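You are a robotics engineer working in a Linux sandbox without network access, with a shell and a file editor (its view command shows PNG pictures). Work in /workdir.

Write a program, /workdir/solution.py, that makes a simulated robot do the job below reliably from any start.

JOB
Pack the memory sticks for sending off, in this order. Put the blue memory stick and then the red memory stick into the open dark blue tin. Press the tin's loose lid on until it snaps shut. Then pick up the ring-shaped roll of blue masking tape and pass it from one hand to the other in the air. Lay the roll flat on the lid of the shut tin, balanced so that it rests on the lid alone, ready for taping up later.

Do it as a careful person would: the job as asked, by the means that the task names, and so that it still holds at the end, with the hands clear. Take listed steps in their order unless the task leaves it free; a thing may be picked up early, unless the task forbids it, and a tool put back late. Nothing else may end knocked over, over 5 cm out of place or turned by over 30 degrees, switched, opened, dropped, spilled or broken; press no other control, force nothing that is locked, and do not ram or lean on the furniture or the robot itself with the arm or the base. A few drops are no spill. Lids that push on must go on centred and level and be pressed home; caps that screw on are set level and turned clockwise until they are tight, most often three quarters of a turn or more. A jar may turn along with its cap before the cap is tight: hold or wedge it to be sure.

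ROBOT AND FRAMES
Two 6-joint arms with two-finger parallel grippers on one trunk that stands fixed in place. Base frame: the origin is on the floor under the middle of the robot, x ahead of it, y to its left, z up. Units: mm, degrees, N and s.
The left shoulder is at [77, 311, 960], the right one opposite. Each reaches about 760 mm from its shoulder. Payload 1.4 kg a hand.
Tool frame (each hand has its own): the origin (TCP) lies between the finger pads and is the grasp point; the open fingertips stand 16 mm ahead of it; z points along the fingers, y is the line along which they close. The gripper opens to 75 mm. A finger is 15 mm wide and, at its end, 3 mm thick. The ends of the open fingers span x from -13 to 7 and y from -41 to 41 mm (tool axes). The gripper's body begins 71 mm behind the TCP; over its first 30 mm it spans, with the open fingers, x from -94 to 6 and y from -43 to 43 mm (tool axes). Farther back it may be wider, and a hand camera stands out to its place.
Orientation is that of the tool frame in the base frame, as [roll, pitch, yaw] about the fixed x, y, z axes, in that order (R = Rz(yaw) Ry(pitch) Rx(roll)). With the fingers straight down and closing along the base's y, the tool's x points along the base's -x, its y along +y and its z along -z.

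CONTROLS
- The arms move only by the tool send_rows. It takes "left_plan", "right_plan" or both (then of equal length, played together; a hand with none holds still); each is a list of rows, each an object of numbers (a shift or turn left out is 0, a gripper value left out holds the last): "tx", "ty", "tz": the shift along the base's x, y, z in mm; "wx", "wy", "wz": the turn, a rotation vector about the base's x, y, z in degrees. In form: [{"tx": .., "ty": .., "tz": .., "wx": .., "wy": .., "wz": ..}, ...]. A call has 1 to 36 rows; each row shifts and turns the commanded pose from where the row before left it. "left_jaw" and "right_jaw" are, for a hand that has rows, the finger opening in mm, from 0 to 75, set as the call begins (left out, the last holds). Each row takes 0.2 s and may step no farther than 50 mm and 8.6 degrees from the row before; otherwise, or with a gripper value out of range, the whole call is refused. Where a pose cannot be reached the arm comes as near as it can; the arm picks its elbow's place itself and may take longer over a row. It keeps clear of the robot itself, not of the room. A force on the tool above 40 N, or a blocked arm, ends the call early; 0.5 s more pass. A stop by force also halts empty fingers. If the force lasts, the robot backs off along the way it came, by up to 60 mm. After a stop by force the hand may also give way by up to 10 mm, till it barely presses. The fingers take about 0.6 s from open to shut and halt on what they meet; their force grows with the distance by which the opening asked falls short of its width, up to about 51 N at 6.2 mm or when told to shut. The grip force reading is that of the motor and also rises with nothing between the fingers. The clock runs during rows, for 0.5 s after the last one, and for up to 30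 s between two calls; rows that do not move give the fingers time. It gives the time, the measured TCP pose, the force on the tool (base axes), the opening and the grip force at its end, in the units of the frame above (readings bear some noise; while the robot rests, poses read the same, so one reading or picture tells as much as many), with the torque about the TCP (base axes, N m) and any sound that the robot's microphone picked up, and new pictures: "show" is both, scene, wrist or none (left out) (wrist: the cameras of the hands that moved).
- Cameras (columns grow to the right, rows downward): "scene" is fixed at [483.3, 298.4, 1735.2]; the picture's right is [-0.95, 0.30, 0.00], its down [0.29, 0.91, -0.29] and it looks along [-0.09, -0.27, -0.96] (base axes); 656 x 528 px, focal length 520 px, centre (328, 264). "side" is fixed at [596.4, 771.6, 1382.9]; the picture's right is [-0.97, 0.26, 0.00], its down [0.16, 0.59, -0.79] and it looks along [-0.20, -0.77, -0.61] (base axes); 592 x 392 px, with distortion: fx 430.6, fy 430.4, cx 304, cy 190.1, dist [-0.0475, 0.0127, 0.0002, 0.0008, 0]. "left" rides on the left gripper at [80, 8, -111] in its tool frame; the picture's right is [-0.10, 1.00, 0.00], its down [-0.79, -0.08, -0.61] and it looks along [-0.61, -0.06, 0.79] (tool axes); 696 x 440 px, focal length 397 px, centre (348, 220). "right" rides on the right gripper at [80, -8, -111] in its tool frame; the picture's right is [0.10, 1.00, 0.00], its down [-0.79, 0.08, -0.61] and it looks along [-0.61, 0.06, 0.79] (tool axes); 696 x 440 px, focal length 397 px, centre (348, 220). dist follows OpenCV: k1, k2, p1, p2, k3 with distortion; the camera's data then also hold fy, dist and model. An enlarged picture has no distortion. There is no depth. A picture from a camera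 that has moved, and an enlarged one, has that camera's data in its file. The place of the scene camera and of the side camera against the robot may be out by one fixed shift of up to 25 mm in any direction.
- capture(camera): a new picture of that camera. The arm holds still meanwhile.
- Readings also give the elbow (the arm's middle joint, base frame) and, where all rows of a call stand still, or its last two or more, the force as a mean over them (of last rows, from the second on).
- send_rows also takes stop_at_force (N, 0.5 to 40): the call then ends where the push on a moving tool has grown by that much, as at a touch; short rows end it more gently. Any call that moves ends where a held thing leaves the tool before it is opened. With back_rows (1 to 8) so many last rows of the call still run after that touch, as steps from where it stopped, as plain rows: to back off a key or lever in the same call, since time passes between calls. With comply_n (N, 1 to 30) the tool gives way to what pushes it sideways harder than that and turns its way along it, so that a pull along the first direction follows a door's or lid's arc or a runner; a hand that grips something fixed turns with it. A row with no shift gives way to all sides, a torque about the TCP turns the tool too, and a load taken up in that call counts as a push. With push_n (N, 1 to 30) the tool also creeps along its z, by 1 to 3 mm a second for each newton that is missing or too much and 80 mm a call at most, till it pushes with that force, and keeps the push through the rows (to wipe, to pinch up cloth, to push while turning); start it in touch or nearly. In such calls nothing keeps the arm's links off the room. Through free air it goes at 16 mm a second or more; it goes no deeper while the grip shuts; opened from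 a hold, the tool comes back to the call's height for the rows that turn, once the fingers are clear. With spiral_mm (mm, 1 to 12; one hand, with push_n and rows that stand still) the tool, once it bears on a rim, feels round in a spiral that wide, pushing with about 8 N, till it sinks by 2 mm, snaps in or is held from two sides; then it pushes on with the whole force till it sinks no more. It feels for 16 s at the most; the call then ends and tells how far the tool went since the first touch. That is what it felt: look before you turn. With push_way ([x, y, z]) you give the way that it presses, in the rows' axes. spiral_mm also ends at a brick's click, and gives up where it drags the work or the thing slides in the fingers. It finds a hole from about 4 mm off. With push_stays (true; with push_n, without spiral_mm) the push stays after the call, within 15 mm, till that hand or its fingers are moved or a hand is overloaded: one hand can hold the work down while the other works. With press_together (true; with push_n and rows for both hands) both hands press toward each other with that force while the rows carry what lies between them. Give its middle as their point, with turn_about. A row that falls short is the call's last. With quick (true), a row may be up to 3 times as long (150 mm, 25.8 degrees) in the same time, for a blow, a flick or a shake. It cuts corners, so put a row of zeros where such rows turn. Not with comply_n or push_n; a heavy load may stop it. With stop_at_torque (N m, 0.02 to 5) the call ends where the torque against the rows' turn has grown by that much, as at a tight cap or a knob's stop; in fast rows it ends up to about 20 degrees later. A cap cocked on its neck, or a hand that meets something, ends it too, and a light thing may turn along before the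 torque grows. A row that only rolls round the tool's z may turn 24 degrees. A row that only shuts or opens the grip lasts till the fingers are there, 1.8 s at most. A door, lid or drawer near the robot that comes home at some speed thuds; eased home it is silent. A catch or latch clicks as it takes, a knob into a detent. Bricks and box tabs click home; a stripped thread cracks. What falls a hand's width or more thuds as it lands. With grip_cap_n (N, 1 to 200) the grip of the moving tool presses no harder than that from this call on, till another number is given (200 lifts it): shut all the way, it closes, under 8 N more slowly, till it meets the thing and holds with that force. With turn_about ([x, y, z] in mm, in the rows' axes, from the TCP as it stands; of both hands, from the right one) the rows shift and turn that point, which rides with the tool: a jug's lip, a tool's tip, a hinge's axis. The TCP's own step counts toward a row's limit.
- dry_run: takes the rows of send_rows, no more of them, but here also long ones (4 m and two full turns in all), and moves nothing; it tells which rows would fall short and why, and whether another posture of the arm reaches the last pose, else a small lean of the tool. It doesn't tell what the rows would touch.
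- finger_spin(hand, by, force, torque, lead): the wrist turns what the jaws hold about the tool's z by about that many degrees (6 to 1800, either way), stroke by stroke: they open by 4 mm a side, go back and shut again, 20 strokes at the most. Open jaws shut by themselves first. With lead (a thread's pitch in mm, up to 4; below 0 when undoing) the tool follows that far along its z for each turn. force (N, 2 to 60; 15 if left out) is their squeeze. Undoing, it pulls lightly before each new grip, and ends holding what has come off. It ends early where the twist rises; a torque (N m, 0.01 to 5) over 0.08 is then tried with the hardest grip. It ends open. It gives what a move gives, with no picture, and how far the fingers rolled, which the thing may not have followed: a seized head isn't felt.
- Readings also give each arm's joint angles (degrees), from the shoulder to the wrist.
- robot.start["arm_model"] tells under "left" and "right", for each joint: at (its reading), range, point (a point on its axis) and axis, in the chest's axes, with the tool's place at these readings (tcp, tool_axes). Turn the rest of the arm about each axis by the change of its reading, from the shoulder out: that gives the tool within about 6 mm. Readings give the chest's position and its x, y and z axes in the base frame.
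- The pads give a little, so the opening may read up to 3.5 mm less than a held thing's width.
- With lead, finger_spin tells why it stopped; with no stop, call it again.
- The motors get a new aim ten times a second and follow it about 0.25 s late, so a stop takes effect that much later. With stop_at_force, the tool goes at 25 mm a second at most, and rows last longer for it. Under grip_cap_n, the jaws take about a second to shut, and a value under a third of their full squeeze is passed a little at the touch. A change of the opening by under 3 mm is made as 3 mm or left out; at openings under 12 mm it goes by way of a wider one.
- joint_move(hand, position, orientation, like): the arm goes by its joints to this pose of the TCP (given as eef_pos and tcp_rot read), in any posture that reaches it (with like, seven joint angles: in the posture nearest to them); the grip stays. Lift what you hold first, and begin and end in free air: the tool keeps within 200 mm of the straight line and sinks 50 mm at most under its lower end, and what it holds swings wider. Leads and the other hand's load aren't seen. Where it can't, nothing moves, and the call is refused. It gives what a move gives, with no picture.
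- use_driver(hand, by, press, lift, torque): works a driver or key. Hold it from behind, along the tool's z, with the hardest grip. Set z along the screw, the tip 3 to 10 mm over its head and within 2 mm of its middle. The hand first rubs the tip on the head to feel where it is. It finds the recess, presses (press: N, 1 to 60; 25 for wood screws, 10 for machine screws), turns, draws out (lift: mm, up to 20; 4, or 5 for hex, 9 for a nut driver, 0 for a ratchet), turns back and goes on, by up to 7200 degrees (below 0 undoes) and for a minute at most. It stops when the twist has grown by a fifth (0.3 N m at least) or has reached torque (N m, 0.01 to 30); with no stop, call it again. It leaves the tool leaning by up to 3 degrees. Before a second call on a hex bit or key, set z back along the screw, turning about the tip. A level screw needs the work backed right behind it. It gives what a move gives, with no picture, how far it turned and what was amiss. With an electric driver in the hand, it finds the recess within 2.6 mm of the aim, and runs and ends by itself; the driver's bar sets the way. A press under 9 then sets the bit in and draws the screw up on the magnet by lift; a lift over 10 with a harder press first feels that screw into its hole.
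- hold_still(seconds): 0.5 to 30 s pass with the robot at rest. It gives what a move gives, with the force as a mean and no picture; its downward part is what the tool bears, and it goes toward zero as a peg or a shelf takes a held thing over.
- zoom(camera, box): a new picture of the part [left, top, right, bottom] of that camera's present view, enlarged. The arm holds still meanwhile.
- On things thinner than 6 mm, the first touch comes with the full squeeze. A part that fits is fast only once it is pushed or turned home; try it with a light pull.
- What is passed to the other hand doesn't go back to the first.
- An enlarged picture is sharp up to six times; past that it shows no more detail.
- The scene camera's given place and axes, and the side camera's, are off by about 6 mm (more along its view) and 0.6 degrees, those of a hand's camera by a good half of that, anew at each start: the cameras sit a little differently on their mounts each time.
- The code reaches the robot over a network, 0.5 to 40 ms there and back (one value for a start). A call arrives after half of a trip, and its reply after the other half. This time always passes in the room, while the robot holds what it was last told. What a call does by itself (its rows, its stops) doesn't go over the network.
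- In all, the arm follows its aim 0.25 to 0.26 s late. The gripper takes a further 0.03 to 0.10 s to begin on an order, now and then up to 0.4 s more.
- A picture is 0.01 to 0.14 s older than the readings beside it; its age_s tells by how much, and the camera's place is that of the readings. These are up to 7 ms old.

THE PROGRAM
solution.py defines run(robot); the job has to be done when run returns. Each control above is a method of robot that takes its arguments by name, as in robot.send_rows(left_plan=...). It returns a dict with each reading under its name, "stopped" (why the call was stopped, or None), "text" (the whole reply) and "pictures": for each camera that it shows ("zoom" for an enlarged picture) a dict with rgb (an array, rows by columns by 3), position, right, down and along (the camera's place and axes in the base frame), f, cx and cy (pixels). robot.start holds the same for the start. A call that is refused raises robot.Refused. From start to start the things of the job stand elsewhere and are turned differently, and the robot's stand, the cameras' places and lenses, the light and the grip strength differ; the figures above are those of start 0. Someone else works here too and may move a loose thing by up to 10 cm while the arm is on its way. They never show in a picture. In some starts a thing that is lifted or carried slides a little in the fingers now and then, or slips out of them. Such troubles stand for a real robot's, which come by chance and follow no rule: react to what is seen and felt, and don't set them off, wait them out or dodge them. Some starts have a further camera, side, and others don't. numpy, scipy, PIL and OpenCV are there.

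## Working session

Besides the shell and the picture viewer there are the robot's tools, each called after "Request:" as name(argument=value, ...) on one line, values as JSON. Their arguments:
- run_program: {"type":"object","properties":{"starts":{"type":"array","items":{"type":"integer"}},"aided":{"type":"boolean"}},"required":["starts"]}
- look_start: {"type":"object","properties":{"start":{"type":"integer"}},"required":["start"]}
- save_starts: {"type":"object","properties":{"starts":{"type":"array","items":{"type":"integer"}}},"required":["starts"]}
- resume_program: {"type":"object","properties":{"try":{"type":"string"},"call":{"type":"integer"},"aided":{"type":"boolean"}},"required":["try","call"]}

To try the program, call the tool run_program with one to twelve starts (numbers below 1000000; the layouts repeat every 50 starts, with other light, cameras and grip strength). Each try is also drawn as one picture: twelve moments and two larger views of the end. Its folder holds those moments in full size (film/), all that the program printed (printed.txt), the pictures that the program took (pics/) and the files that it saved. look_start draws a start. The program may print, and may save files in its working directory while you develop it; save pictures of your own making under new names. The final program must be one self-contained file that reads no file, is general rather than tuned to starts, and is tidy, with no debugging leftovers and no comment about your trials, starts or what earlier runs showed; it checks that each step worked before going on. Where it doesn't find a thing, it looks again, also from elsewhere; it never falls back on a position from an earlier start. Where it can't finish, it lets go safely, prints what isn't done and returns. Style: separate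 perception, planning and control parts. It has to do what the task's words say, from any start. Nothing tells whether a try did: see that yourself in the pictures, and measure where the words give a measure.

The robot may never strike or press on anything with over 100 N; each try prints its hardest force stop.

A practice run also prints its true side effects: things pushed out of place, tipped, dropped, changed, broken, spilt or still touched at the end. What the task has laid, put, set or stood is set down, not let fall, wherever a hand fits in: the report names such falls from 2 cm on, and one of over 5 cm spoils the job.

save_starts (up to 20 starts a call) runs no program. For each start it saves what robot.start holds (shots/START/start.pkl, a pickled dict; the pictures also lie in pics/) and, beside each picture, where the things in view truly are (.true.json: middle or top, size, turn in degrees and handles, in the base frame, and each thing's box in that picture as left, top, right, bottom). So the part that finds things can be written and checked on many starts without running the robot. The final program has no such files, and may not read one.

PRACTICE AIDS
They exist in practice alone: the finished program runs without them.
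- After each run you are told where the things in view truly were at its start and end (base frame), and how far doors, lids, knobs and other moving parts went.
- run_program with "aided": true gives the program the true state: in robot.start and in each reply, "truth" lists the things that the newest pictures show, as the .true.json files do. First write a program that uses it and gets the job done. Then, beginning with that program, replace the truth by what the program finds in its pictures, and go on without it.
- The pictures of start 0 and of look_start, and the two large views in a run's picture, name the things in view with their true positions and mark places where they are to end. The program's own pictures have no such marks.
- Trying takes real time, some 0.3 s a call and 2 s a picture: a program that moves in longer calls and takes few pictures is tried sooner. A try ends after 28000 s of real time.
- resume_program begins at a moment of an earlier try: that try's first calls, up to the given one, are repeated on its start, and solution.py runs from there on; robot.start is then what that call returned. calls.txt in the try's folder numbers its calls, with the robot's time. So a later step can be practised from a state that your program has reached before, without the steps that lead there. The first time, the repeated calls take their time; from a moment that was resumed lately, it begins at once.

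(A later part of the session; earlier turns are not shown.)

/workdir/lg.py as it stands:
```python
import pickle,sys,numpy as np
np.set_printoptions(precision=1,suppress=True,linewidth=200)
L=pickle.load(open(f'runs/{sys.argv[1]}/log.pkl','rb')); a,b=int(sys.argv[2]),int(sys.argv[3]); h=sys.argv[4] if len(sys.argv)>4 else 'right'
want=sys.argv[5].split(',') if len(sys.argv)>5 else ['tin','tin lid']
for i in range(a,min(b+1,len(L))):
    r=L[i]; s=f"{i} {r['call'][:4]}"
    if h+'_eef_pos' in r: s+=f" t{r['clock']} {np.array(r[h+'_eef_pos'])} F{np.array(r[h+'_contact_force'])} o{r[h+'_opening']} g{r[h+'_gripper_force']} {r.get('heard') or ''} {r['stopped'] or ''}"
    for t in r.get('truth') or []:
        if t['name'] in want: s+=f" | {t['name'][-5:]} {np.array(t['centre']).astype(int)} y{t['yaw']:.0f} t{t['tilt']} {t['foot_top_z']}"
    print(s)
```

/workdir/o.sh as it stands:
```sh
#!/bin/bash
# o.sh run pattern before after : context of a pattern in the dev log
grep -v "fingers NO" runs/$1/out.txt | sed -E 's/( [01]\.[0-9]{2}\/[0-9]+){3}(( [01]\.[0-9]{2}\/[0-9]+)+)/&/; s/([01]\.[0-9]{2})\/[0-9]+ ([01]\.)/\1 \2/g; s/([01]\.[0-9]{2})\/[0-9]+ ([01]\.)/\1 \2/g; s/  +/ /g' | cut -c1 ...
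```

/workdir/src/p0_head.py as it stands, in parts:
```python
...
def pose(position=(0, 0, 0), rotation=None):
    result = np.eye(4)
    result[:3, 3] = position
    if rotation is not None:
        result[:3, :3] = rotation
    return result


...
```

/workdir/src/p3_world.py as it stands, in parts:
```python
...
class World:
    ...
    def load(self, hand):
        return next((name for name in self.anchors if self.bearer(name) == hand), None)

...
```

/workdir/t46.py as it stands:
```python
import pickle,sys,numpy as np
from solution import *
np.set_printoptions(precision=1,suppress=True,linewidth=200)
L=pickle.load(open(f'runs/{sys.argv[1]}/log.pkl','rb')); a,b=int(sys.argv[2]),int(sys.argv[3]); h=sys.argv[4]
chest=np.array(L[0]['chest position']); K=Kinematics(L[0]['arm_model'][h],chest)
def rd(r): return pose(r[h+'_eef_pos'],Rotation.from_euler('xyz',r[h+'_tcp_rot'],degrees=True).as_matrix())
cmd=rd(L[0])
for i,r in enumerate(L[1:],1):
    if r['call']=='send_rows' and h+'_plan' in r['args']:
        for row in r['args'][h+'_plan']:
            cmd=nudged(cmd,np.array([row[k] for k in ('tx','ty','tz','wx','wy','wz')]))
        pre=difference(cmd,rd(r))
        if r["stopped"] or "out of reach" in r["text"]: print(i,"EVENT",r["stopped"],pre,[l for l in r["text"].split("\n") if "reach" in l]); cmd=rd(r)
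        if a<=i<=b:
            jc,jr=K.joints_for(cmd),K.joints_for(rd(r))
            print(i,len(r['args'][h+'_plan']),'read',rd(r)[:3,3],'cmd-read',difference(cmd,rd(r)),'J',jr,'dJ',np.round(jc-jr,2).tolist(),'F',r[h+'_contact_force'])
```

```bash
cd /workdir && ./o.sh 037_start2309 "INJECT 155" 12 30 | cut -c1-260; python3 - <<'E'
import pickle,numpy as np
np.set_printoptions(precision=1,suppress=True,linewidth=200)
L=pickle.load(open('/workdir/runs/037_start2309/log.pkl','rb'))
for i in range(145,170):
    r=L[i]
    if 'right_eef_pos' in r: print(i,r['call'],[(k[0],len(v)) for k,v in r.get('args',{}).items() if 'plan' in k],r.get('args',{}).get('hand',''),'L',r['left_eef_pos'],r['left_opening'],'R',r['right_eef_pos'],r['right_opening'],r.get('args',{}).get('position',''))
print(L[159]['stopped'])
E
```

```text
 136 l roll@desk ok sh0.9 1.00/278 d2.1/1.0 [538.5 179.6 751. ] yaw -1.4 tilt 0.1 ERR [-1.5 -6.4 1.5] 0
 139 l roll@desk ok sh0.9 0.95/296 d2.9/0.3 [538.6 179.5 750.8] yaw -1.5 tilt 0.1 ERR [-1.4 -6.6 1.3] 0
 down 140 True [-1.4 0.2 0.3 -0.1 0.3 -0. ] F [-2.1, 0.9, 1.7] 
 jaw 141 left 0 -> 16.8 grip 32.9 F [1.3, -0.1, 1.0]
 143 l roll@left ok sh0.8 0.96/258 d2.3/0.3 [ 9.5 -45.5 18.2] yaw 179.8 tilt 35.0 ERR [-0.7 -6. 1.4] 0
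 meeting [477.2 45.4 816.4] 16
 145 l roll@left ok sh0.8 0.20 0.94 0.94 0.59 0.93 0.94 0.35 0.94 0.94 0.94 0.94 0.94 0.94 0.94 0.94 0.26 0.94 0.44 0.94 0.15 0.94 0.25 0.95/255 d2.0/3.8 [ 8.1 -46. 19.7]
 148 r roll@left ok sh0.8 1.00/225 d5.6/0.8 [ 8.1 -46. 19.7] yaw -179.3 tilt 31.3 ERR [-3.9 -3.1 0.8] 0
 150 r roll@left ok sh0.8 1.00/254 d0.5/0.3 [ 8.1 -46. 19.7] yaw -179.2 tilt 31.3 ERR [-4.1 -3.1 0.8] 0
 152 r roll@left ok sh0.8 1.00/256 d2.6/0.3 [ 8.1 -46. 19.7] yaw -179.1 tilt 31.3 ERR [-3.9 -3.5 0.8] 0
 jaw 154 right 0 -> 19.8 grip 34.6 F [1.5, 0.8, 1.2]
 jaw 155 left 60 -> 59.7 grip 0.0 F [-0.5, 1.0, 0.7]
Trouble INJECT 155 left None
 # 156 stopped in row 2 (left hand): the force on the tool changed by as much as was asked; the commanded pose now lies on the row's line, as far along as the tool got
Trouble: the left arm was stopped: stopped in row 2 (left hand): the force on the tool changed by as much as was asked; the commanded pose now lies on the row's line, as 
Trouble settle 158 {'right'} [-0.1 -0.1 -0.1 0. 0. 0. ]
 # 159 stops so far: 1, the hardest at 40 N / stopped in row 16 (left hand): the force on the tool passed its limit at 40 N (the readings are from after the stop); the co
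Trouble: the left arm was stopped: stopped in row 16 (left hand): the force on the tool passed its limit at 40 N (the readings are from after the stop); the commanded pos
 # 160 stops so far: 1, the hardest at 40 N
 # 161 stops so far: 1, the hardest at 40 N
Trouble settle 161 {'right'} [-1.8 -7.8 4.5 -2.4 -1.3 0.7]
 # 162 stops so far: 1, the hardest at 40 N
 # 163 stops so far: 1, the hardest at 40 N
Trouble settle 163 set() [ 13.8 -154.7 -89.1 -25.4 11.8 -11.7]
 164 r roll@right ok sh0.7 1.00 1.00 0.99/263 d14.1/21.2 [ 6. 45.8 32.5] yaw -177.2 tilt 16.7 ERR [-3.6 -0.5 7.5] 0
 # 165 stops so far: 1, the hardest at 40 N
 # 166 stops so far: 1, the hardest at 40 N
 167 r roll@right ok sh0.8 0.99/266 d0.0/0.4 [ 6.1 45.8 32.5] yaw -176.8 tilt 16.7 ERR [-4.5 -0.4 4.6] 0
 # 168 stops so far: 1, the hardest at 40 N
 # 169 stops so far: 1, the hardest at 40 N
 170 r roll@right ok sh0.8 0.14 1.00 1.00/262 d4.4/1.6 [ 7.3 46.2 36.7] yaw -177.4 tilt 15.8 ERR [-4.5 -0.5 4.2] 0
 # 171 stops so far: 1, the hardest at 40 N
 # 172 stops so far: 1, the hardest at 40 N
 173 r roll@right ok sh0.8 1.00/263 d0.1/0.1 [ 7.3 46.3 36.8] yaw -177.3 tilt 15.7 ERR [-4. -1.2 4. ] 0
 # 174 stops so far: 1, the hardest at 40 N
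 down 174 True [-0.9 0.2 -2.6 -0.1 -0.1 -0.1] F [0.1, -0.7, 3.3] 
 # 175 stops so far: 1, the hardest at 40 N
 jaw 175 right 46 -> 46.2 grip 0.0 F [0.3, 0.9, 0.8]
 # 176 stops so far: 1, the hardest at 40 N
 # 177 stops so far: 1, the hardest at 40 N
 # 178 stops so far: 1, the hardest at 40 N
PLAN #178 t=275 right roll -> shut tin [ 0. 0. 20.] yaw -30.0 tilt 0.0 pitch 20 open 46 merit 28 
 # 179 stops so far: 1, the hardest at 40 N
146 send_rows [('r', 25)]  L [476.9, 52.1, 807.7] 16.2 R [467.7, -112.7, 864.6] 74.9 
147 send_rows [('r', 6)]  L [476.9, 52.0, 807.7] 16.2 R [466.9, -52.0, 866.0] 45.9 
149 send_rows [('r', 4)]  L [476.9, 52.1, 807.7] 16.2 R [464.6, -43.7, 843.0] 45.9 
151 send_rows [('r', 3)]  L [476.9, 52.0, 807.7] 16.2 R [466.5, -45.5, 842.4] 45.9 
153 send_rows [('r', 9)]  L [477.0, 51.9, 807.7] 16.2 R [472.4, -37.0, 813.4] 45.9 
154 send_rows [('r', 4)]  L [476.6, 52.0, 807.8] 16.2 R [472.8, -35.7, 811.9] 19.8 
155 send_rows [('l', 4)]  L [478.6, 49.8, 808.9] 59.7 R [472.5, -35.9, 811.6] 16.2 
156 send_rows [('l', 9)]  L [478.6, 50.3, 808.8] 59.7 R [472.0, -36.4, 811.5] 16.2 
157 send_rows [('l', 4)]  L [478.8, 50.6, 827.5] 59.7 R [472.0, -36.5, 811.4] 16.2 
158 joint_move [] left L [478.7, 50.5, 827.4] 59.7 R [472.0, -36.5, 811.4] 16.2 [480.70000000000005, 48.8, 835.2]
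159 send_rows [('l', 25)]  L [427.5, 239.8, 923.3] 62.7 R [462.9, 116.3, 884.3] 15.8 
160 send_rows [('l', 13)]  L [237.3, 471.1, 957.7] 62.7 R [457.6, 116.1, 882.1] 15.5 
161 joint_move [] left L [235.5, 463.3, 962.2] 62.7 R [457.6, 116.1, 882.1] 15.5 [236.10000000000005, 463.7, 965.3]
162 send_rows [('r', 7)]  L [235.5, 463.4, 962.2] 62.7 R [444.4, 268.7, 986.8] 15.5 
163 joint_move [] right L [235.5, 463.5, 962.2] 62.7 R [458.2, 114.0, 897.7] 15.5 [458.49999999999983, 116.79999999999998, 909.5000000000001]
165 send_rows [('r', 10)]  L [235.6, 463.5, 962.3] 62.7 R [454.6, 55.3, 827.8] 15.5 
166 send_rows [('r', 6)]  L [235.6, 463.6, 962.4] 62.7 R [453.3, 57.7, 792.9] 15.5 
168 send_rows [('r', 4)]  L [235.6, 463.6, 962.4] 62.7 R [454.5, 53.9, 823.5] 15.5 
169 send_rows [('r', 6)]  L [235.6, 463.6, 962.5] 62.7 R [453.7, 59.9, 795.0] 15.2 
stopped in row 16 (left hand): the force on the tool passed its limit at 40 N (the readings are from after the stop); the commanded pose is now the measured one
```

```bash
cd /workdir && grep -E "PLAN|Trouble|down|push|snap|lid@right" runs/037_start2826/out.txt | sed -E 's/( [01]\.[0-9]{2}\/[0-9]+)+//; s/  +/ /g' | cut -c1-135 | awk '/PLAN.*lid/{p=1} p' | grep -v "lid@right" | head -90
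```

```text
PLAN #65 t=96 right lid -> tin [ 0. 0. 18.] yaw 0.0 tilt 0.0 pitch 17 open 75.0 merit 28 
 down 71 True [ 2.8 2.2 -0.3 0.2 -0.8 -0.2] F [-5.7, -1.9, 4.8] 
 down 83 True [ 2.8 1.7 1. 0.5 -0.7 -0.2] F [-2.7, -2.8, 3.8] [-3. -3. 10.]
 push 85 1 [ 344.4 -109. 783.6] F [-0.4, -0.8, 1.5] ([356.0, -101.0, 758.0], 750.0) ([353.0, -104.0, 768.0], 767.0)
 down 93 True [ 2. 2.1 0.8 0.3 -0.5 -0.1] F [-1.8, -2.1, 4.4] [-2. -3. 10.]
 push 95 1 [ 345.5 -108.8 783.8] F [1.1, 0.7, 2.7] ([356.0, -101.0, 758.0], 750.0) ([354.0, -104.0, 768.0], 767.0)
 down 103 True [ 4.3 3.2 1.1 0.5 -0.8 -0.1] F [-3.2, -2.8, 4.7] [-4. -4. 10.]
 push 105 1 [ 343.2 -109.1 783.6] F [0.0, -0.3, 2.0] ([356.0, -101.0, 758.0], 750.0) ([352.0, -105.0, 768.0], 767.0)
 down 115 True [ 3.3 3.7 0.8 0.5 -0.7 -0. ] F [0.9, -1.1, 5.4] [-4. -5. 11.]
 push 117 1 [ 345.8 -109.6 783.5] F [0.0, -0.7, 2.1] ([357.0, -100.0, 758.0], 750.0) ([353.0, -105.0, 769.0], 767.0)
 down 125 True [ 2.4 2.9 1.1 0.4 -0.4 -0.3] F [-3.1, -2.9, 5.9] [-2. -4. 10.]
 push 127 1 [ 347.1 -108.3 783.5] F [1.0, -0.1, 2.7] ([357.0, -100.0, 758.0], 750.0) ([355.0, -104.0, 768.0], 767.0)
 down 135 True [ 2.3 2.6 0.9 0.3 -0.4 -0.2] F [-2.6, -2.3, 4.2] [-2. -3. 10.]
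 push 137 1 [ 347.3 -107.6 783.5] F [1.1, 1.0, 2.0] ([357.0, -100.0, 758.0], 750.0) ([355.0, -103.0, 768.0], 767.0)
 down 147 True [ 1.6 2. 0.7 0.3 -0.3 0.1] F [-1.3, -2.3, 3.9] [-3. -1. 11.]
 push 149 1 [ 348.4 -104.9 783.5] F [0.7, -0.5, 2.1] ([358.0, -99.0, 758.0], 750.0) ([355.0, -101.0, 769.0], 767.0)
 down 157 True [ 3.7 3.5 0.9 0.5 -0.9 -0.2] F [-4.7, -4.4, 4.3] [-5. -3. 11.]
 push 159 1 [ 346.4 -105.8 783.4] F [0.3, 0.1, 2.4] ([358.0, -99.0, 758.0], 750.0) ([353.0, -102.0, 769.0], 767.0)
 down 167 True [ 2.3 2.1 1.2 0.4 -0.4 0.1] F [-3.5, -3.7, 5.6] [-3. -1. 10.]
 push 169 1 [ 348.2 -104. 783.2] F [0.9, 0.2, 3.8] ([358.0, -99.0, 758.0], 750.0) ([355.0, -100.0, 769.0], 767.0)
Trouble INJECT 178 right lid
 down 179 None [ 4.4 6.6 -11. 0.3 -0.6 0.1] F [1.9, 0.3, -0.4] [-4. -8. 22.]
Trouble: the right arm was stopped: stopped in row 2 (right hand): the force on the tool changed by as much as was asked; the commanded
Trouble settle 181 {'left'} [ 1.2 0. 0.3 0.1 -0.1 -0.1]
 down 186 True [ 1.7 0.9 0.3 0.3 -0.2 0.2] F [-5.9, -2.6, 2.3] [ 98. -128. -6.]
PLAN #190 t=246 right lid -> tin [ 0. 0. 18.] yaw 0.0 tilt 0.0 pitch 17 open 75.0 merit 28 
 down 196 True [ 2.3 1. -0.3 -0. -0.6 0. ] F [-5.5, -3.1, 4.2] 
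 down 208 True [ 1.9 2.3 0.8 0.3 -0.4 -0.1] F [-2.1, -1.5, 3.5] [-2. -3. 11.]
 push 210 1 [ 352.2 -111.7 782.8] F [-0.5, 0.8, 2.6] ([358.0, -99.0, 758.0], 750.0) ([356.0, -101.0, 769.0], 767.0)
 down 218 True [ 2.3 2.4 0.8 0.5 -0.7 -0.1] F [-3.5, -4.9, 3.7] [-3. -3. 11.]
 push 220 1 [ 351.4 -111.4 782.9] F [0.2, -0.7, 2.2] ([358.0, -99.0, 758.0], 750.0) ([355.0, -102.0, 769.0], 767.0)
 down 228 True [ 2.5 2.7 0.9 0.5 -0.7 0.1] F [-3.5, -2.2, 4.1] [-3. -3. 11.]
 push 230 1 [ 351.3 -111.7 782.8] F [0.4, -0.6, 2.3] ([358.0, -99.0, 758.0], 750.0) ([355.0, -102.0, 769.0], 767.0)
 down 240 True [ 2.2 2.1 1. 0.3 -0.5 -0.2] F [-2.5, -1.8, 4.6] [-2. -2. 11.]
 push 242 1 [ 352.6 -111.1 782.4] F [1.7, 0.0, 3.1] ([359.0, -99.0, 758.0], 750.0) ([356.0, -101.0, 769.0], 767.0)
 down 250 True [ 2.7 2.5 0.9 0.3 -0.5 -0.1] F [-3.6, -3.0, 3.5] [-3. -3. 11.]
 push 252 1 [ 351.7 -111.7 782.5] F [0.0, 0.1, 1.7] ([359.0, -98.0, 758.0], 750.0) ([356.0, -101.0, 769.0], 767.0)
 down 260 True [ 1.7 2.3 1.1 0.2 -0.3 0.1] F [-1.9, -0.8, 4.3] [-3. -4. 11.]
 push 262 6 [ 353. -112. 781.4] F [1.2, -0.2, 7.1] ([360.0, -97.0, 758.0], 750.0) ([357.0, -101.0, 768.0], 767.0)
 push 263 12 [ 352.6 -112.4 780.7] F [1.8, 1.5, 14.3] ([360.0, -97.0, 758.0], 750.0) ([357.0, -101.0, 768.0], 767.0)
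 push 264 17 [ 352.5 -112.9 779.9] F [-1.4, -1.1, 17.9] ([360.0, -97.0, 758.0], 750.0) ([357.0, -101.0, 768.0], 766.0)
 push 265 21 [ 352.2 -113.7 779.6] F [-0.5, -1.3, 21.6] ([360.0, -97.0, 758.0], 750.0) ([357.0, -101.0, 768.0], 766.0)
 push 266 1 [ 353.8 -112. 781.9] F [-2.0, -0.4, 3.3] ([360.0, -97.0, 758.0], 750.0) ([357.0, -101.0, 769.0], 767.0)
 down 276 True [ 0.4 1. 1.1 0.3 0.1 -0.1] F [0.3, -1.7, 2.0] [-1. 0. 11.]
 push 278 6 [ 355.4 -106.5 780.9] F [1.9, 0.7, 7.1] ([360.0, -97.0, 758.0], 750.0) ([359.0, -96.0, 768.0], 767.0)
 # 279 heard: snap
 push 279 12 [ 355.5 -107.4 780.1] F [-1.4, -0.9, 14.3] ([360.0, -97.0, 758.0], 750.0) ([360.0, -97.0, 768.0], 767.0)
 push 280 1 [ 356.5 -107.2 781.6] F [0.3, -0.5, 5.0] ([360.0, -97.0, 758.0], 750.0) ([360.0, -97.0, 769.0], 767.0)
PLAN #282 t=353 left roll -> None pitch 35 open 46 merit 33 5
Trouble settle 285 set() [-0.3 -0.4 -0.5 -0.1 0. 0.1]
 down 293 True [ 1.2 0.2 4.1 -0.1 -0.1 -0.1] F [-1.5, 0.1, 1.9] 
 down 318 True [ 2.8 2.2 2.1 0.3 -0.6 0. ] F [-2.3, -2.2, 3.4] 
```

```bash
cd /workdir && ./o.sh 037_start3028 "held thing left" 22 16 | cut -c1-170 | head -60; python3 lg.py 037_start3028 128 146 right "masking tape" | cut -c1-190
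```

```text
 106 r roll@left ok sh0.8 0.98/240 d1.3/0.2 [ -7.2 -45.9 18.2] yaw 179.7 tilt 4.5 ERR [ 2. -2.8 -1.6] 0
 108 r roll@left ok sh0.8 0.98/228 d0.5/0.1 [ -7.2 -45.9 18.2] yaw 179.7 tilt 4.5 ERR [ 2. -2.9 -1.6] 0
 jaw 110 right 0 -> 23.5 grip 32.3 F [-4.5, -1.0, 0.6]
 jaw 111 left 60 -> 60.3 grip 0.0 F [0.8, 0.0, 0.4]
 115 r roll@right ok sh0.8 0.92 0.93 0.93 0.94 0.32 0.94 0.89 0.95 0.93 0.92 0.94 0.94 0.94 0.92 0.93 0.93 0.93 0.39 0.93 0.35 0.93 0.56 0.94 0.51 0.93 0.21/61 d3.2/4.9 [
 117 r roll@right ok sh0.9 0.96/268 d0.1/0.2 [12.5 44.7 22.5] yaw 165.0 tilt 36.0 ERR [-1. -0.6 -1.1] 0
 117 r shut tin@desk ok sh1.0 0.95/235 d2.0/0.3 [505.1 -88.8 748.5] yaw 27.6 tilt 0.0 ERR [-2.9 -1.8 -2. ] -0
Trouble INJECT 117 right roll
 # 118 stopped in row 1 (right hand): the force on the tool changed by as much as was asked; the commanded pose now lies on the row's line, as far along as the tool got
 down 118 None [ 96.5 -86.9 -17.2 1.4 -1.3 -14.6] F [-0.5, 0.2, 0.0] 
Trouble: the right arm was stopped: stopped in row 1 (right hand): the force on the tool changed by as much as was asked; the commanded pose now lies on the row's line, a
Trouble settle 120 {'left'} [-0.5 -0.4 0.3 -0.3 0.2 -0.1]
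 121 r roll@right ok sh0.9 0.96/268 d0.1/0.4 [12.4 44.6 22.4] yaw 164.5 tilt 36.0 ERR [-0.7 -2.3 -2.4] 0
 124 r roll@right ok sh0.9 0.96/269 d0.1/0.3 [12.5 44.6 22.3] yaw 164.2 tilt 36.0 ERR [ 2.7 -0.7 2.4] 0
 down 125 True [-1.2 -2.7 -3.3 -0. 0.3 -0.2] F [1.3, 2.5, 2.0] 
 jaw 126 right 46 -> 46.4 grip 0.1 F [0.8, 0.3, 1.6]
PLAN #129 t=229 right roll -> shut tin [ 0. 0. 20.] yaw -15.0 tilt 0.0 pitch 35 open 46 merit 27 
 132 r roll@desk ok sh0.9 1.00/255 d3.3/0.4 [432. 183.6 747.9] yaw -0.4 tilt 0.0 ERR [ 1. -0.4 -1.6] 0
 135 r roll@desk ok sh0.9 0.99/265 d1.3/0.6 [432. 183.5 748. ] yaw -0.8 tilt 0.0 ERR [ 1. -0.5 -1.5] 0
 down 136 True [ 0.2 -1.7 0.6 -0.5 0.4 -0.2] F [-2.2, -3.3, 1.9] 
 jaw 137 right 0 -> 18.3 grip 32.8 F [0.5, 2.9, 0.8]
 139 r roll@right ok sh0.8 0.96/258 d2.0/0.7 [10.2 46.1 18.7] yaw -162.6 tilt 35.2 ERR [ 2.9 -1.4 -1.1] 0
 # 140 stopped in row 11 (right hand): the held thing left the tool; the commanded pose is now the measured one
 WHY 0 ease 35.6 room 4.6 99.0 {'shut tin': np.float64(3.7)}
 WHY 15 ease 31.2 room 4.6 99.0 {'shut tin': np.float64(3.7)}
 WHY 30 ease 25.4 room 4.6 99.0 {'shut tin': np.float64(3.7)}
 WHY 45 ease 17.5 room 4.6 99.0 {'shut tin': np.float64(3.8)}
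 WHY 60 ease 3.9 room 4.6 99.0 {'shut tin': np.float64(3.7)}
 WHY -120 ease 0.4 room 4.6 99.0 {'shut tin': np.float64(3.7)}
 WHY -105 ease 19.3 room 4.6 99.0 {'shut tin': np.float64(3.7)}
 WHY -90 ease 32.8 room 4.6 99.0 {'shut tin': np.float64(3.7)}
 WHY -75 ease 37.3 room 4.6 99.0 {'shut tin': np.float64(3.7)}
 WHY -60 ease 40.0 room 4.6 99.0 {'shut tin': np.float64(3.7)}
 WHY -45 ease 41.1 room 4.6 99.0 {'shut tin': np.float64(3.8)}
 WHY -30 ease 40.6 room 4.6 99.0 {'shut tin': np.float64(3.7)}
 WHY -15 ease 38.7 room 4.6 99.0 {'shut tin': np.float64(3.7)}
Trouble: the right arm was stopped: stopped in row 11 (right hand): the held thing left the tool; the commanded pose is now the measured one.
Trouble: the roll has slipped out of the right hand.
Trouble settle 142 {'left'} [ 0.3 -0.5 -0.2 -0. 0. -0.1]
 find 146 scene roll [413.4 11.4 748. ] yaw -5.0 tilt 0.0 desk
PLAN #147 t=261 right roll -> shut tin [ 0. 0. 20.] yaw -30.0 tilt 0.0 pitch 12 open 46 merit 29 
 149 r roll@desk ok sh0.9 1.00/287 d4.3/0.6 [413.1 11.3 747.9] yaw -5.1 tilt 0.0 ERR [ 1.1 -0.7 -1.6] 0
 152 r roll@desk ok sh0.9 1.00/293 d1.2/0.2 [413.1 11.3 747.9] yaw -5.3 tilt 0.0 ERR [ 1.1 -0.6 -1.6] 0
 down 153 True [-0.9 -0.3 2.1 0.1 0.2 -0.3] F [-3.3, -2.6, 1.4] 
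 jaw 154 right 0 -> 17.4 grip 31.8 F [-3.0, -3.3, 1.0]
 156 r roll@right ok sh0.8 1.00/256 d2.0/0.1 [-1. 45.6 21.9] yaw -149.5 tilt 12.3 ERR [ 1.9 -1.5 -1.2] 0
 158 r roll@right ok sh0.8 1.00/255 d0.0/0.0 [-1. 45.6 21.9] yaw -149.5 tilt 12.3 ERR [ 1.2 -1.3 -1.1] 0
 158 r shut tin@desk ok sh1.0 1.00/247 d3.6/0.3 [507.5 -88.5 748.2] yaw 27.7 tilt 0.0 ERR [-0.5 -1.5 -2.3] -0
 161 r roll@right ok sh0.8 0.99/253 d0.0/0.1 [-1. 45.6 21.9] yaw -149.6 tilt 12.3 ERR [-0. -0.6 -3.9] 0
 164 r roll@right ok sh0.8 0.99/253 d0.0/0.0 [-1. 45.6 21.9] yaw -149.6 tilt 12.3 ERR [-0.3 -1.2 -3. ] 0
 down 165 True [ 1.3 0.8 1.4 0.3 -0.3 -0. ] F [-6.3, -3.2, 1.3] 
 jaw 166 right 46 -> 46.1 grip 0.1 F [2.2, 1.4, -0.1]
FINISH 167 roll
128 send t221.4 [417.  142.1 825.7] F[ 1.3  0.7 -3.4] o46.4 g0.1   |  tape [431 184 762] y100 t0 [750.0, 775.0]
129 send t228.8 [ 243.6 -461.5  963.9] F[ 2.4 -1.2 -0.1] o46.4 g0.1   |  tape [431 184 762] y100 t0 [750.0, 775.0]
130 send t236.5 [449.4  85.4 861.8] F[-3.6 -3.3  0.3] o75.1 g0.0   |  tape [431 184 762] y100 t0 [750.0, 775.0]
131 send t238.6 [406.  157.9 847. ] F[2.4 2.1 0.8] o75.1 g0.1   |  tape [431 184 762] y100 t0 [750.0, 775.0]
132 capt |  tape [431 184 762] y100 t0 [750.0, 775.0]
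133 send t241.3 [438.8 132.  811.7] F[ 0.2 -0.2  0.7] o46.7 g0.0   |  tape [431 184 762] y100 t0 [750.0, 775.0]
134 send t242.8 [440.3 139.8 797.2] F[-3.  -4.3  0.8] o46.7 g0.0   |  tape [431 184 762] y100 t0 [750.0, 775.0]
135 capt |  tape [431 184 762] y100 t0 [750.0, 775.0]
136 send t245.5 [440.5 144.6 775.5] F[-2.2 -3.3  1.9] o46.7 g0.1   |  tape [431 184 762] y100 t0 [750.0, 775.0]
137 send t247.9 [441.6 144.6 773.8] F[0.5 2.9 0.8] o18.3 g32.8   |  tape [432 186 763] y99 t0 [750.0, 776.0]
138 send t249.8 [437.9 138.3 807.8] F[ 0.3  0.6 -4.3] o18.3 g33.4   |  tape [427 180 795] y98 t2 [780.0, 809.0]
139 capt |  tape [427 180 795] y98 t2 [780.0, 809.0]
140 send t253.5 [426.4 -28.  818. ] F[-0.6 -0.6  0.5] o0.0 g46.0  stopped in row 11 (right hand): the held thing left the tool; the commanded pose is now the measured one |  tape [412  12 76
141 send t254.9 [425.1 -28.2 835.8] F[-0.2 -0.7 -4.1] o0.0 g46.1   |  tape [412  12 762] y99 t0 [750.0, 775.0]
142 join t255.6 [425.4 -28.7 835.6] F[-0.4 -0.1 -1.6] o0.0 g45.9   |  tape [412  12 762] y99 t0 [750.0, 775.0]
143 send t260.9 [ 244.2 -462.6  965.8] F[ 0.6 -0.1 -0.9] o0.0 g45.6   |  tape [412  12 762] y99 t0 [750.0, 775.0]
144 capt |  tape [412  12 762] y99 t0 [750.0, 775.0]
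145 zoom |  tape [412  12 762] y99 t0 [750.0, 775.0]
146 zoom |  tape [412  12 762] y99 t0 [750.0, 775.0]
```

```bash
cd /workdir && cat > t48.py <<'E'
import glob,re,sys,numpy as np
np.set_printoptions(precision=1,suppress=True,linewidth=200)
pairs=[];N=[]
for f in sorted(sum([glob.glob(f'runs/{r}_*/out.txt') for r in sys.argv[1:]],[])):
    seq=[];seqs=[]
    for l in open(f):
        if l.startswith('PLAN'):
            if seq: seqs.append(seq)
            seq=[]; tolid=' lid -> tin' in l
        m=re.match(r'\s+down \d+ True \[([^\]]*)\] F \[[^\]]*\] \[([^\]]*)\]',l)
        if m and tolid:
            t=np.array(m[2].split(),float)
            if np.abs(t[:2]).max()<12: seq.append(np.array(m[1].split(),float)[:2])
    if seq: seqs.append(seq)
    n=sum(map(len,seqs)); N.append(n)
    for s in seqs: pairs+=[(a,b) for a,b in zip(s[:3],s[1:4])]
    if n>2: print(f.split('/')[1],[np.array(s).round(1).tolist() for s in seqs][0][:6])
print(np.bincount(N)); P=np.array(pairs); print(len(P),'gain',(P[:,0]*P[:,1]).sum()/(P[:,0]**2).sum(),'rms',np.sqrt((P[:,1]**2).mean()))
E
python3 t48.py 025 026 032 035 037
```

```text
025_start100 [[0.5, 0.2], [0.8, 1.2], [-0.7, -1.0], [-0.4, -0.8], [0.5, 0.4], [0.4, -0.2]]
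025_start113 [[-0.6, -0.3], [2.4, 1.6], [-0.0, 1.0], [0.9, 1.1], [0.1, 0.8], [-2.4, -0.5]]
025_start153 [[2.0, 1.1], [0.1, 0.4], [-1.1, -0.9]]
025_start162 [[-0.1, 1.4], [0.0, -0.8], [-1.0, -0.1], [0.4, 1.4], [0.0, 0.7], [-1.2, 0.7]]
025_start165 [[-0.4, -0.7], [-1.1, -0.2], [-1.1, -0.4], [-0.8, 0.6], [-1.1, 0.2], [-0.8, -0.0]]
025_start68 [[-0.7, -0.1], [1.0, 2.5], [-0.0, 1.5], [-0.9, 0.2], [-1.6, -0.7], [-1.8, -0.8]]
025_start75 [[-1.8, 0.7], [1.3, 1.4], [0.1, 2.1], [3.5, 2.8], [1.1, 2.2], [-1.0, 1.1]]
025_start79 [[-0.1, 1.1], [1.3, 1.3], [-1.9, -0.8], [0.5, -0.1], [3.1, 2.4], [-2.7, -2.2]]
026_start113 [[2.7, 2.4], [-1.4, -0.3], [0.1, 0.4]]
026_start162 [[-2.6, -0.6], [-1.4, -0.1], [0.2, 0.9]]
026_start168 [[0.5, 1.7], [-1.2, -0.6], [-1.2, -0.7]]
026_start62 [[0.5, 2.3], [0.8, 2.4], [1.0, 1.6]]
026_start68 [[-1.5, -1.0], [-1.5, -0.9], [-1.9, -1.1], [-0.2, -0.8]]
026_start75 [[1.1, 1.8], [-0.2, 1.4], [-0.2, 0.9], [2.2, 1.6], [-0.2, 0.9], [2.4, 2.8]]
032_start3216 [[-1.8, 0.6], [-1.4, 0.1], [-0.6, 0.6]]
032_start7620 [[-0.0, 0.3], [0.1, -0.0], [-1.1, -0.7]]
035_start7620 [[-0.8, 2.7]]
037_start2309 [[1.9, 1.1], [3.7, 0.4], [0.2, -1.0]]
037_start2826 [[2.8, 1.7], [2.0, 2.1], [4.3, 3.2], [3.3, 3.7], [2.4, 2.9], [2.3, 2.6]]
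037_start7620 [[0.1, -0.0], [-0.0, 0.1], [-0.3, -0.3]]
[ 0 19 13  8  1  1  8  1  0  0  0  0  0  0  0  0  1]
68 gain 0.4598225160953541 rms 1.357116319952845
```

```bash
cd /workdir && sed -i 's/^        pre=difference(cmd,rd(r))$/        pre=difference(cmd,rd(r))/' t46.py && python3 - <<'E'
import re
s=open('/workdir/t46.py').read()
if 'joint_move' not in s:
    s=s.replace("for i,r in enumerate(L[1:],1):\n","for i,r in enumerate(L[1:],1):\n    if r['call']=='joint_move' and r['args']['hand']==h: cmd=pose(r['args']['position'],Rotation.from_euler('xyz',r['args']['orientation'],degrees=True).as_matrix())\n    elif r.get('stopped') and h+'_plan' not in r['args']: cmd=rd(r)\n")
open('/workdir/t46.py','w').write(s)
E
python3 t46.py 037_start2826 76 128 right | grep -v EVENT | cut -c1-190
```

```text
77 5 read [ 320.7 -134.   812.4] cmd-read [ 0.   2.  -0.6 -0.1  0.4 -0.3] J [ 29.8  18.8 122.   36.2  70.7 -76.6] dJ [0.24, 0.5, -0.53, 0.21, -0.11, 0.61] F [-3.1, -2.6, -1.1]
78 4 read [ 323.6 -129.4  800. ] cmd-read [ 1.7  1.8 -1.8 -0.1 -0.1  0. ] J [ 30.5  21.3 121.9  33.5  71.1 -75.6] dJ [0.21, 0.62, -0.4, -0.34, 0.17, 0.21] F [-2.3, -1.8, 1.1]
80 4 read [ 346.1 -112.7  811.6] cmd-read [ 0.2  1.9 -0.3 -0.2  0.2 -0. ] J [ 30.9  24.8 113.4  38.5  71.  -75.3] dJ [0.29, 0.39, -0.52, 0.24, 0.09, 0.33] F [-5.0, -3.9, -0.1]
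81 4 read [ 348.3 -107.1  799.4] cmd-read [ 2.   1.4 -1.6  0.1 -0.2 -0.3] J [ 31.6  27.1 113.3  36.1  71.3 -74.8] dJ [0.05, 0.45, -0.26, -0.51, 0.08, 0.33] F [-3.9, -3.7, 1.9]
83 8 read [ 348.1 -103.9  785.2] cmd-read [-1.5  1.5 -7.2  0.3  0.2 -0.2] J [ 32.   29.5 113.3  33.9  71.2 -74.3] dJ [0.15, 0.94, 0.58, -1.61, -0.35, 0.43] F [-2.7, -2.8, 3.8]
85 2 read [ 348.2 -104.1  785.4] cmd-read [-2.7 -1.5 -3.7 -0.3  0.6 -0.1] J [ 32.   29.5 113.2  34.   71.3 -74.4] dJ [0.01, 0.44, 0.34, -0.19, -0.03, 0.15] F [-0.4, -0.8, 1.5]
86 5 read [ 347.3 -105.1  813.6] cmd-read [ 3.2  2.4  6.1  0.6 -1.1  0. ] J [ 32.   26.  110.9  40.3  71.2 -74.5] dJ [0.07, -0.95, -0.17, -0.13, 0.04, 0.07] F [-2.4, -1.1, -2.3]
87 4 read [ 323.8 -133.3  814. ] cmd-read [ 1.4 -1.1  2.3  0.  -0.8 -0. ] J [ 30.1  18.7 121.7  36.1  71.5 -76.3] dJ [-0.09, -0.73, 0.38, -0.31, 0.38, -0.11] F [4.9, 3.4, -1.1]
88 4 read [ 323.8 -129.7  798.8] cmd-read [-1.8 -0.1 -3.  -0.5  0.4 -0.3] J [ 30.7  21.3 122.3  32.9  71.7 -75.8] dJ [0.3, 0.55, 0.04, -0.17, 0.3, 0.58] F [0.3, 0.2, 3.3]
90 4 read [ 346.4 -111.9  812.4] cmd-read [ 0.4  0.6 -1.6 -0.5  0.2  0.1] J [ 31.4  24.7 113.3  38.4  71.8 -74.8] dJ [0.2, 0.65, -0.58, 0.34, 0.31, 0.12] F [-3.9, -3.4, 0.6]
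91 4 read [ 348.3 -107.   799. ] cmd-read [ 1.6  2.4 -1.5  0.  -0.2  0. ] J [ 31.8  27.1 113.2  36.   71.7 -74.3] dJ [0.23, 0.51, -0.38, -0.37, 0.08, 0.2] F [-2.6, -1.8, 1.0]
93 8 read [ 349.  -103.9  785.1] cmd-read [-1.4  0.5 -7.5 -0.4  0.  -0.1] J [ 32.2  29.6 113.3  33.6  71.8 -74.1] dJ [0.35, 1.05, 0.44, -1.37, 0.35, 0.48] F [-1.8, -2.1, 4.4]
95 2 read [ 349.2 -104.   785.4] cmd-read [-2.8 -1.7 -3.9 -0.5  0.6  0. ] J [ 32.2  29.5 113.3  33.6  71.8 -74.1] dJ [0.06, 0.58, 0.16, 0.07, 0.12, 0.06] F [1.1, 0.7, 2.7]
96 5 read [ 347.9 -105.4  812.8] cmd-read [ 3.6  2.8  6.5  0.5 -0.8  0.1] J [ 32.1  25.6 111.7  39.1  71.8 -74.1] dJ [0.07, -0.63, -0.77, 0.5, -0.01, -0.0] F [-0.3, 0.0, -1.4]
97 4 read [ 324.2 -132.6  813.5] cmd-read [ 1.1 -1.3  2.5 -0.  -0.7  0.1] J [ 30.5  18.9 121.5  36.   72.1 -75.7] dJ [-0.1, -0.75, 0.36, -0.15, 0.37, -0.23] F [5.5, 3.4, -2.0]
98 4 read [ 322.3 -129.2  798.2] cmd-read [-0.6  0.7 -2.6 -0.1  0.  -0.2] J [ 31.2  21.8 121.7  33.6  72.1 -75.3] dJ [0.2, 0.36, 0.23, -0.66, 0.08, 0.39] F [-1.2, -2.1, 1.5]
100 4 read [ 345.9 -111.8  812.1] cmd-read [ 0.7  1.  -1.4 -0.4  0.1 -0.4] J [ 31.6  24.9 113.   38.9  72.2 -75. ] dJ [0.21, 0.52, -0.42, -0.02, 0.3, 0.61] F [-3.6, -2.8, 0.3]
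101 4 read [ 346.8 -106.4  797.9] cmd-read [ 0.8  1.  -1.8 -0.1 -0.1 -0.1] J [ 32.2  27.4 113.1  36.2  72.1 -74. ] dJ [0.15, 0.39, -0.12, -0.38, 0.17, 0.2] F [-0.7, -0.4, 0.7]
103 7 read [ 346.6 -104.4  784.7] cmd-read [ 0.9  1.5 -7.2 -0.2 -0.2 -0.1] J [ 32.6  29.6 113.3  34.   72.3 -73.7] dJ [0.29, 1.18, 0.13, -1.52, 0.35, 0.43] F [-3.2, -2.8, 4.7]
105 2 read [ 346.7 -104.3  785.1] cmd-read [-2.5 -1.6 -3.3 -0.4  0.6 -0. ] J [ 32.6  29.5 113.3  34.1  72.3 -73.7] dJ [0.03, 0.46, 0.2, 0.02, 0.07, 0.07] F [0.0, -0.3, 2.0]
106 5 read [ 346.  -105.2  813.1] cmd-read [ 3.   2.4  6.3  0.5 -0.7 -0.1] J [ 32.5  25.8 111.4  39.8  72.2 -73.8] dJ [0.06, -0.75, -0.54, 0.36, -0.01, 0.14] F [1.0, 0.6, -2.2]
107 6 read [ 287.7 -172.7  814.3] cmd-read [ 0.9 -0.8  1.6  0.2 -0.9  0.3] J [ 27.3   9.5 133.7  34.3  72.6 -78.8] dJ [-0.08, -0.82, 0.53, -0.42, 0.24, -0.41] F [3.9, 2.6, -1.6]
109 5 read [ 323.  -133.7  811.8] cmd-read [-0.2  1.8 -0.6  0.1  0.3 -0.2] J [ 30.5  19.8 120.6  37.2  72.2 -75.9] dJ [0.18, 0.35, -0.32, 0.07, -0.2, 0.38] F [-3.5, -2.1, -0.1]
110 4 read [ 323.5 -131.   797.5] cmd-read [-0.4  0.8 -2.3 -0.2 -0.1 -0.3] J [ 30.9  22.5 120.9  34.6  72.3 -75.6] dJ [0.29, 0.3, 0.21, -0.69, 0.27, 0.6] F [-1.3, -1.3, 1.0]
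112 4 read [ 346.4 -111.3  811.6] cmd-read [ 0.6  0.8 -0.6 -0.2 -0.2 -0.3] J [ 31.8  25.6 112.   39.9  72.4 -74.9] dJ [0.21, 0.11, -0.02, -0.35, 0.32, 0.52] F [-4.4, -3.8, 0.7]
113 4 read [ 347.2 -107.1  798.6] cmd-read [-1.3  0.7 -3.4 -0.2  0.1  0. ] J [ 32.3  27.7 112.5  37.   72.4 -74. ] dJ [0.27, 0.46, 0.21, -0.53, 0.14, 0.25] F [-1.6, -1.2, 0.7]
115 8 read [ 347.9 -104.7  785.2] cmd-read [-0.   2.  -7.5 -0.2 -0.2 -0. ] J [ 32.6  29.9 112.6  34.8  72.6 -73.7] dJ [0.4, 1.14, 0.28, -1.63, 0.28, 0.44] F [0.9, -1.1, 5.4]
117 2 read [ 348.2 -104.7  785.4] cmd-read [-2.9 -1.5 -3.6 -0.5  0.7 -0. ] J [ 32.6  29.9 112.6  34.7  72.6 -73.7] dJ [0.08, 0.56, 0.12, 0.14, 0.06, 0.08] F [0.0, -0.7, 2.1]
118 5 read [ 347.6 -106.3  812.8] cmd-read [ 2.9  3.   6.7  0.4 -0.7  0.1] J [ 32.4  26.2 110.9  40.3  72.6 -73.8] dJ [0.17, -0.7, -0.73, 0.56, 0.03, 0.11] F [-3.0, -1.6, -2.2]
119 4 read [ 324.1 -132.   813.7] cmd-read [ 1.6 -1.3  2.5  0.3 -1.   0.2] J [ 31.   19.6 120.4  37.1  73.  -75.2] dJ [-0.23, -0.96, 0.67, -0.59, 0.21, -0.44] F [1.9, 2.4, -1.2]
120 4 read [ 323.6 -128.   798.7] cmd-read [-1.9  0.8 -2.9 -0.1  0.4 -0. ] J [ 31.5  22.1 121.   34.1  72.7 -74.9] dJ [0.24, 0.48, 0.14, -0.32, -0.11, 0.26] F [-0.6, 0.0, 1.4]
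122 4 read [ 346.8 -111.6  812.1] cmd-read [ 0.3  1.8 -1.3 -0.3 -0.1 -0.2] J [ 31.9  25.5 112.1  39.7  72.9 -74.6] dJ [0.36, 0.41, -0.29, -0.19, 0.31, 0.59] F [-2.8, -1.9, -0.7]
123 4 read [ 347.9 -105.4  798.9] cmd-read [ 0.2  1.  -2.7 -0.   0.  -0.3] J [ 32.7  27.7 112.2  37.   72.9 -74. ] dJ [0.13, 0.45, 0.04, -0.6, 0.04, 0.42] F [-2.5, -1.6, 1.0]
125 8 read [ 349.  -103.2  784.8] cmd-read [-1.   1.2 -7.3 -0.3  0.2 -0.3] J [ 32.9  30.1 112.4  34.5  73.1 -73.7] dJ [0.33, 1.16, 0.18, -1.23, 0.2, 0.66] F [-3.1, -2.9, 5.9]
127 2 read [ 349.5 -103.3  785.2] cmd-read [-2.7 -1.4 -3.9 -0.4  0.8  0. ] J [ 32.9  30.  112.4  34.5  73.1 -73.7] dJ [0.02, 0.66, 0.03, 0.17, -0.05, 0.01] F [1.0, -0.1, 2.7]
128 5 read [ 348.4 -104.1  812.8] cmd-read [ 3.3  2.3  6.3  0.4 -0.8 -0. ] J [ 32.8  26.3 110.6  40.1  72.9 -73.8] dJ [0.06, -0.68, -0.64, 0.44, 0.08, 0.07] F [-0.6, -1.0, -3.2]
```

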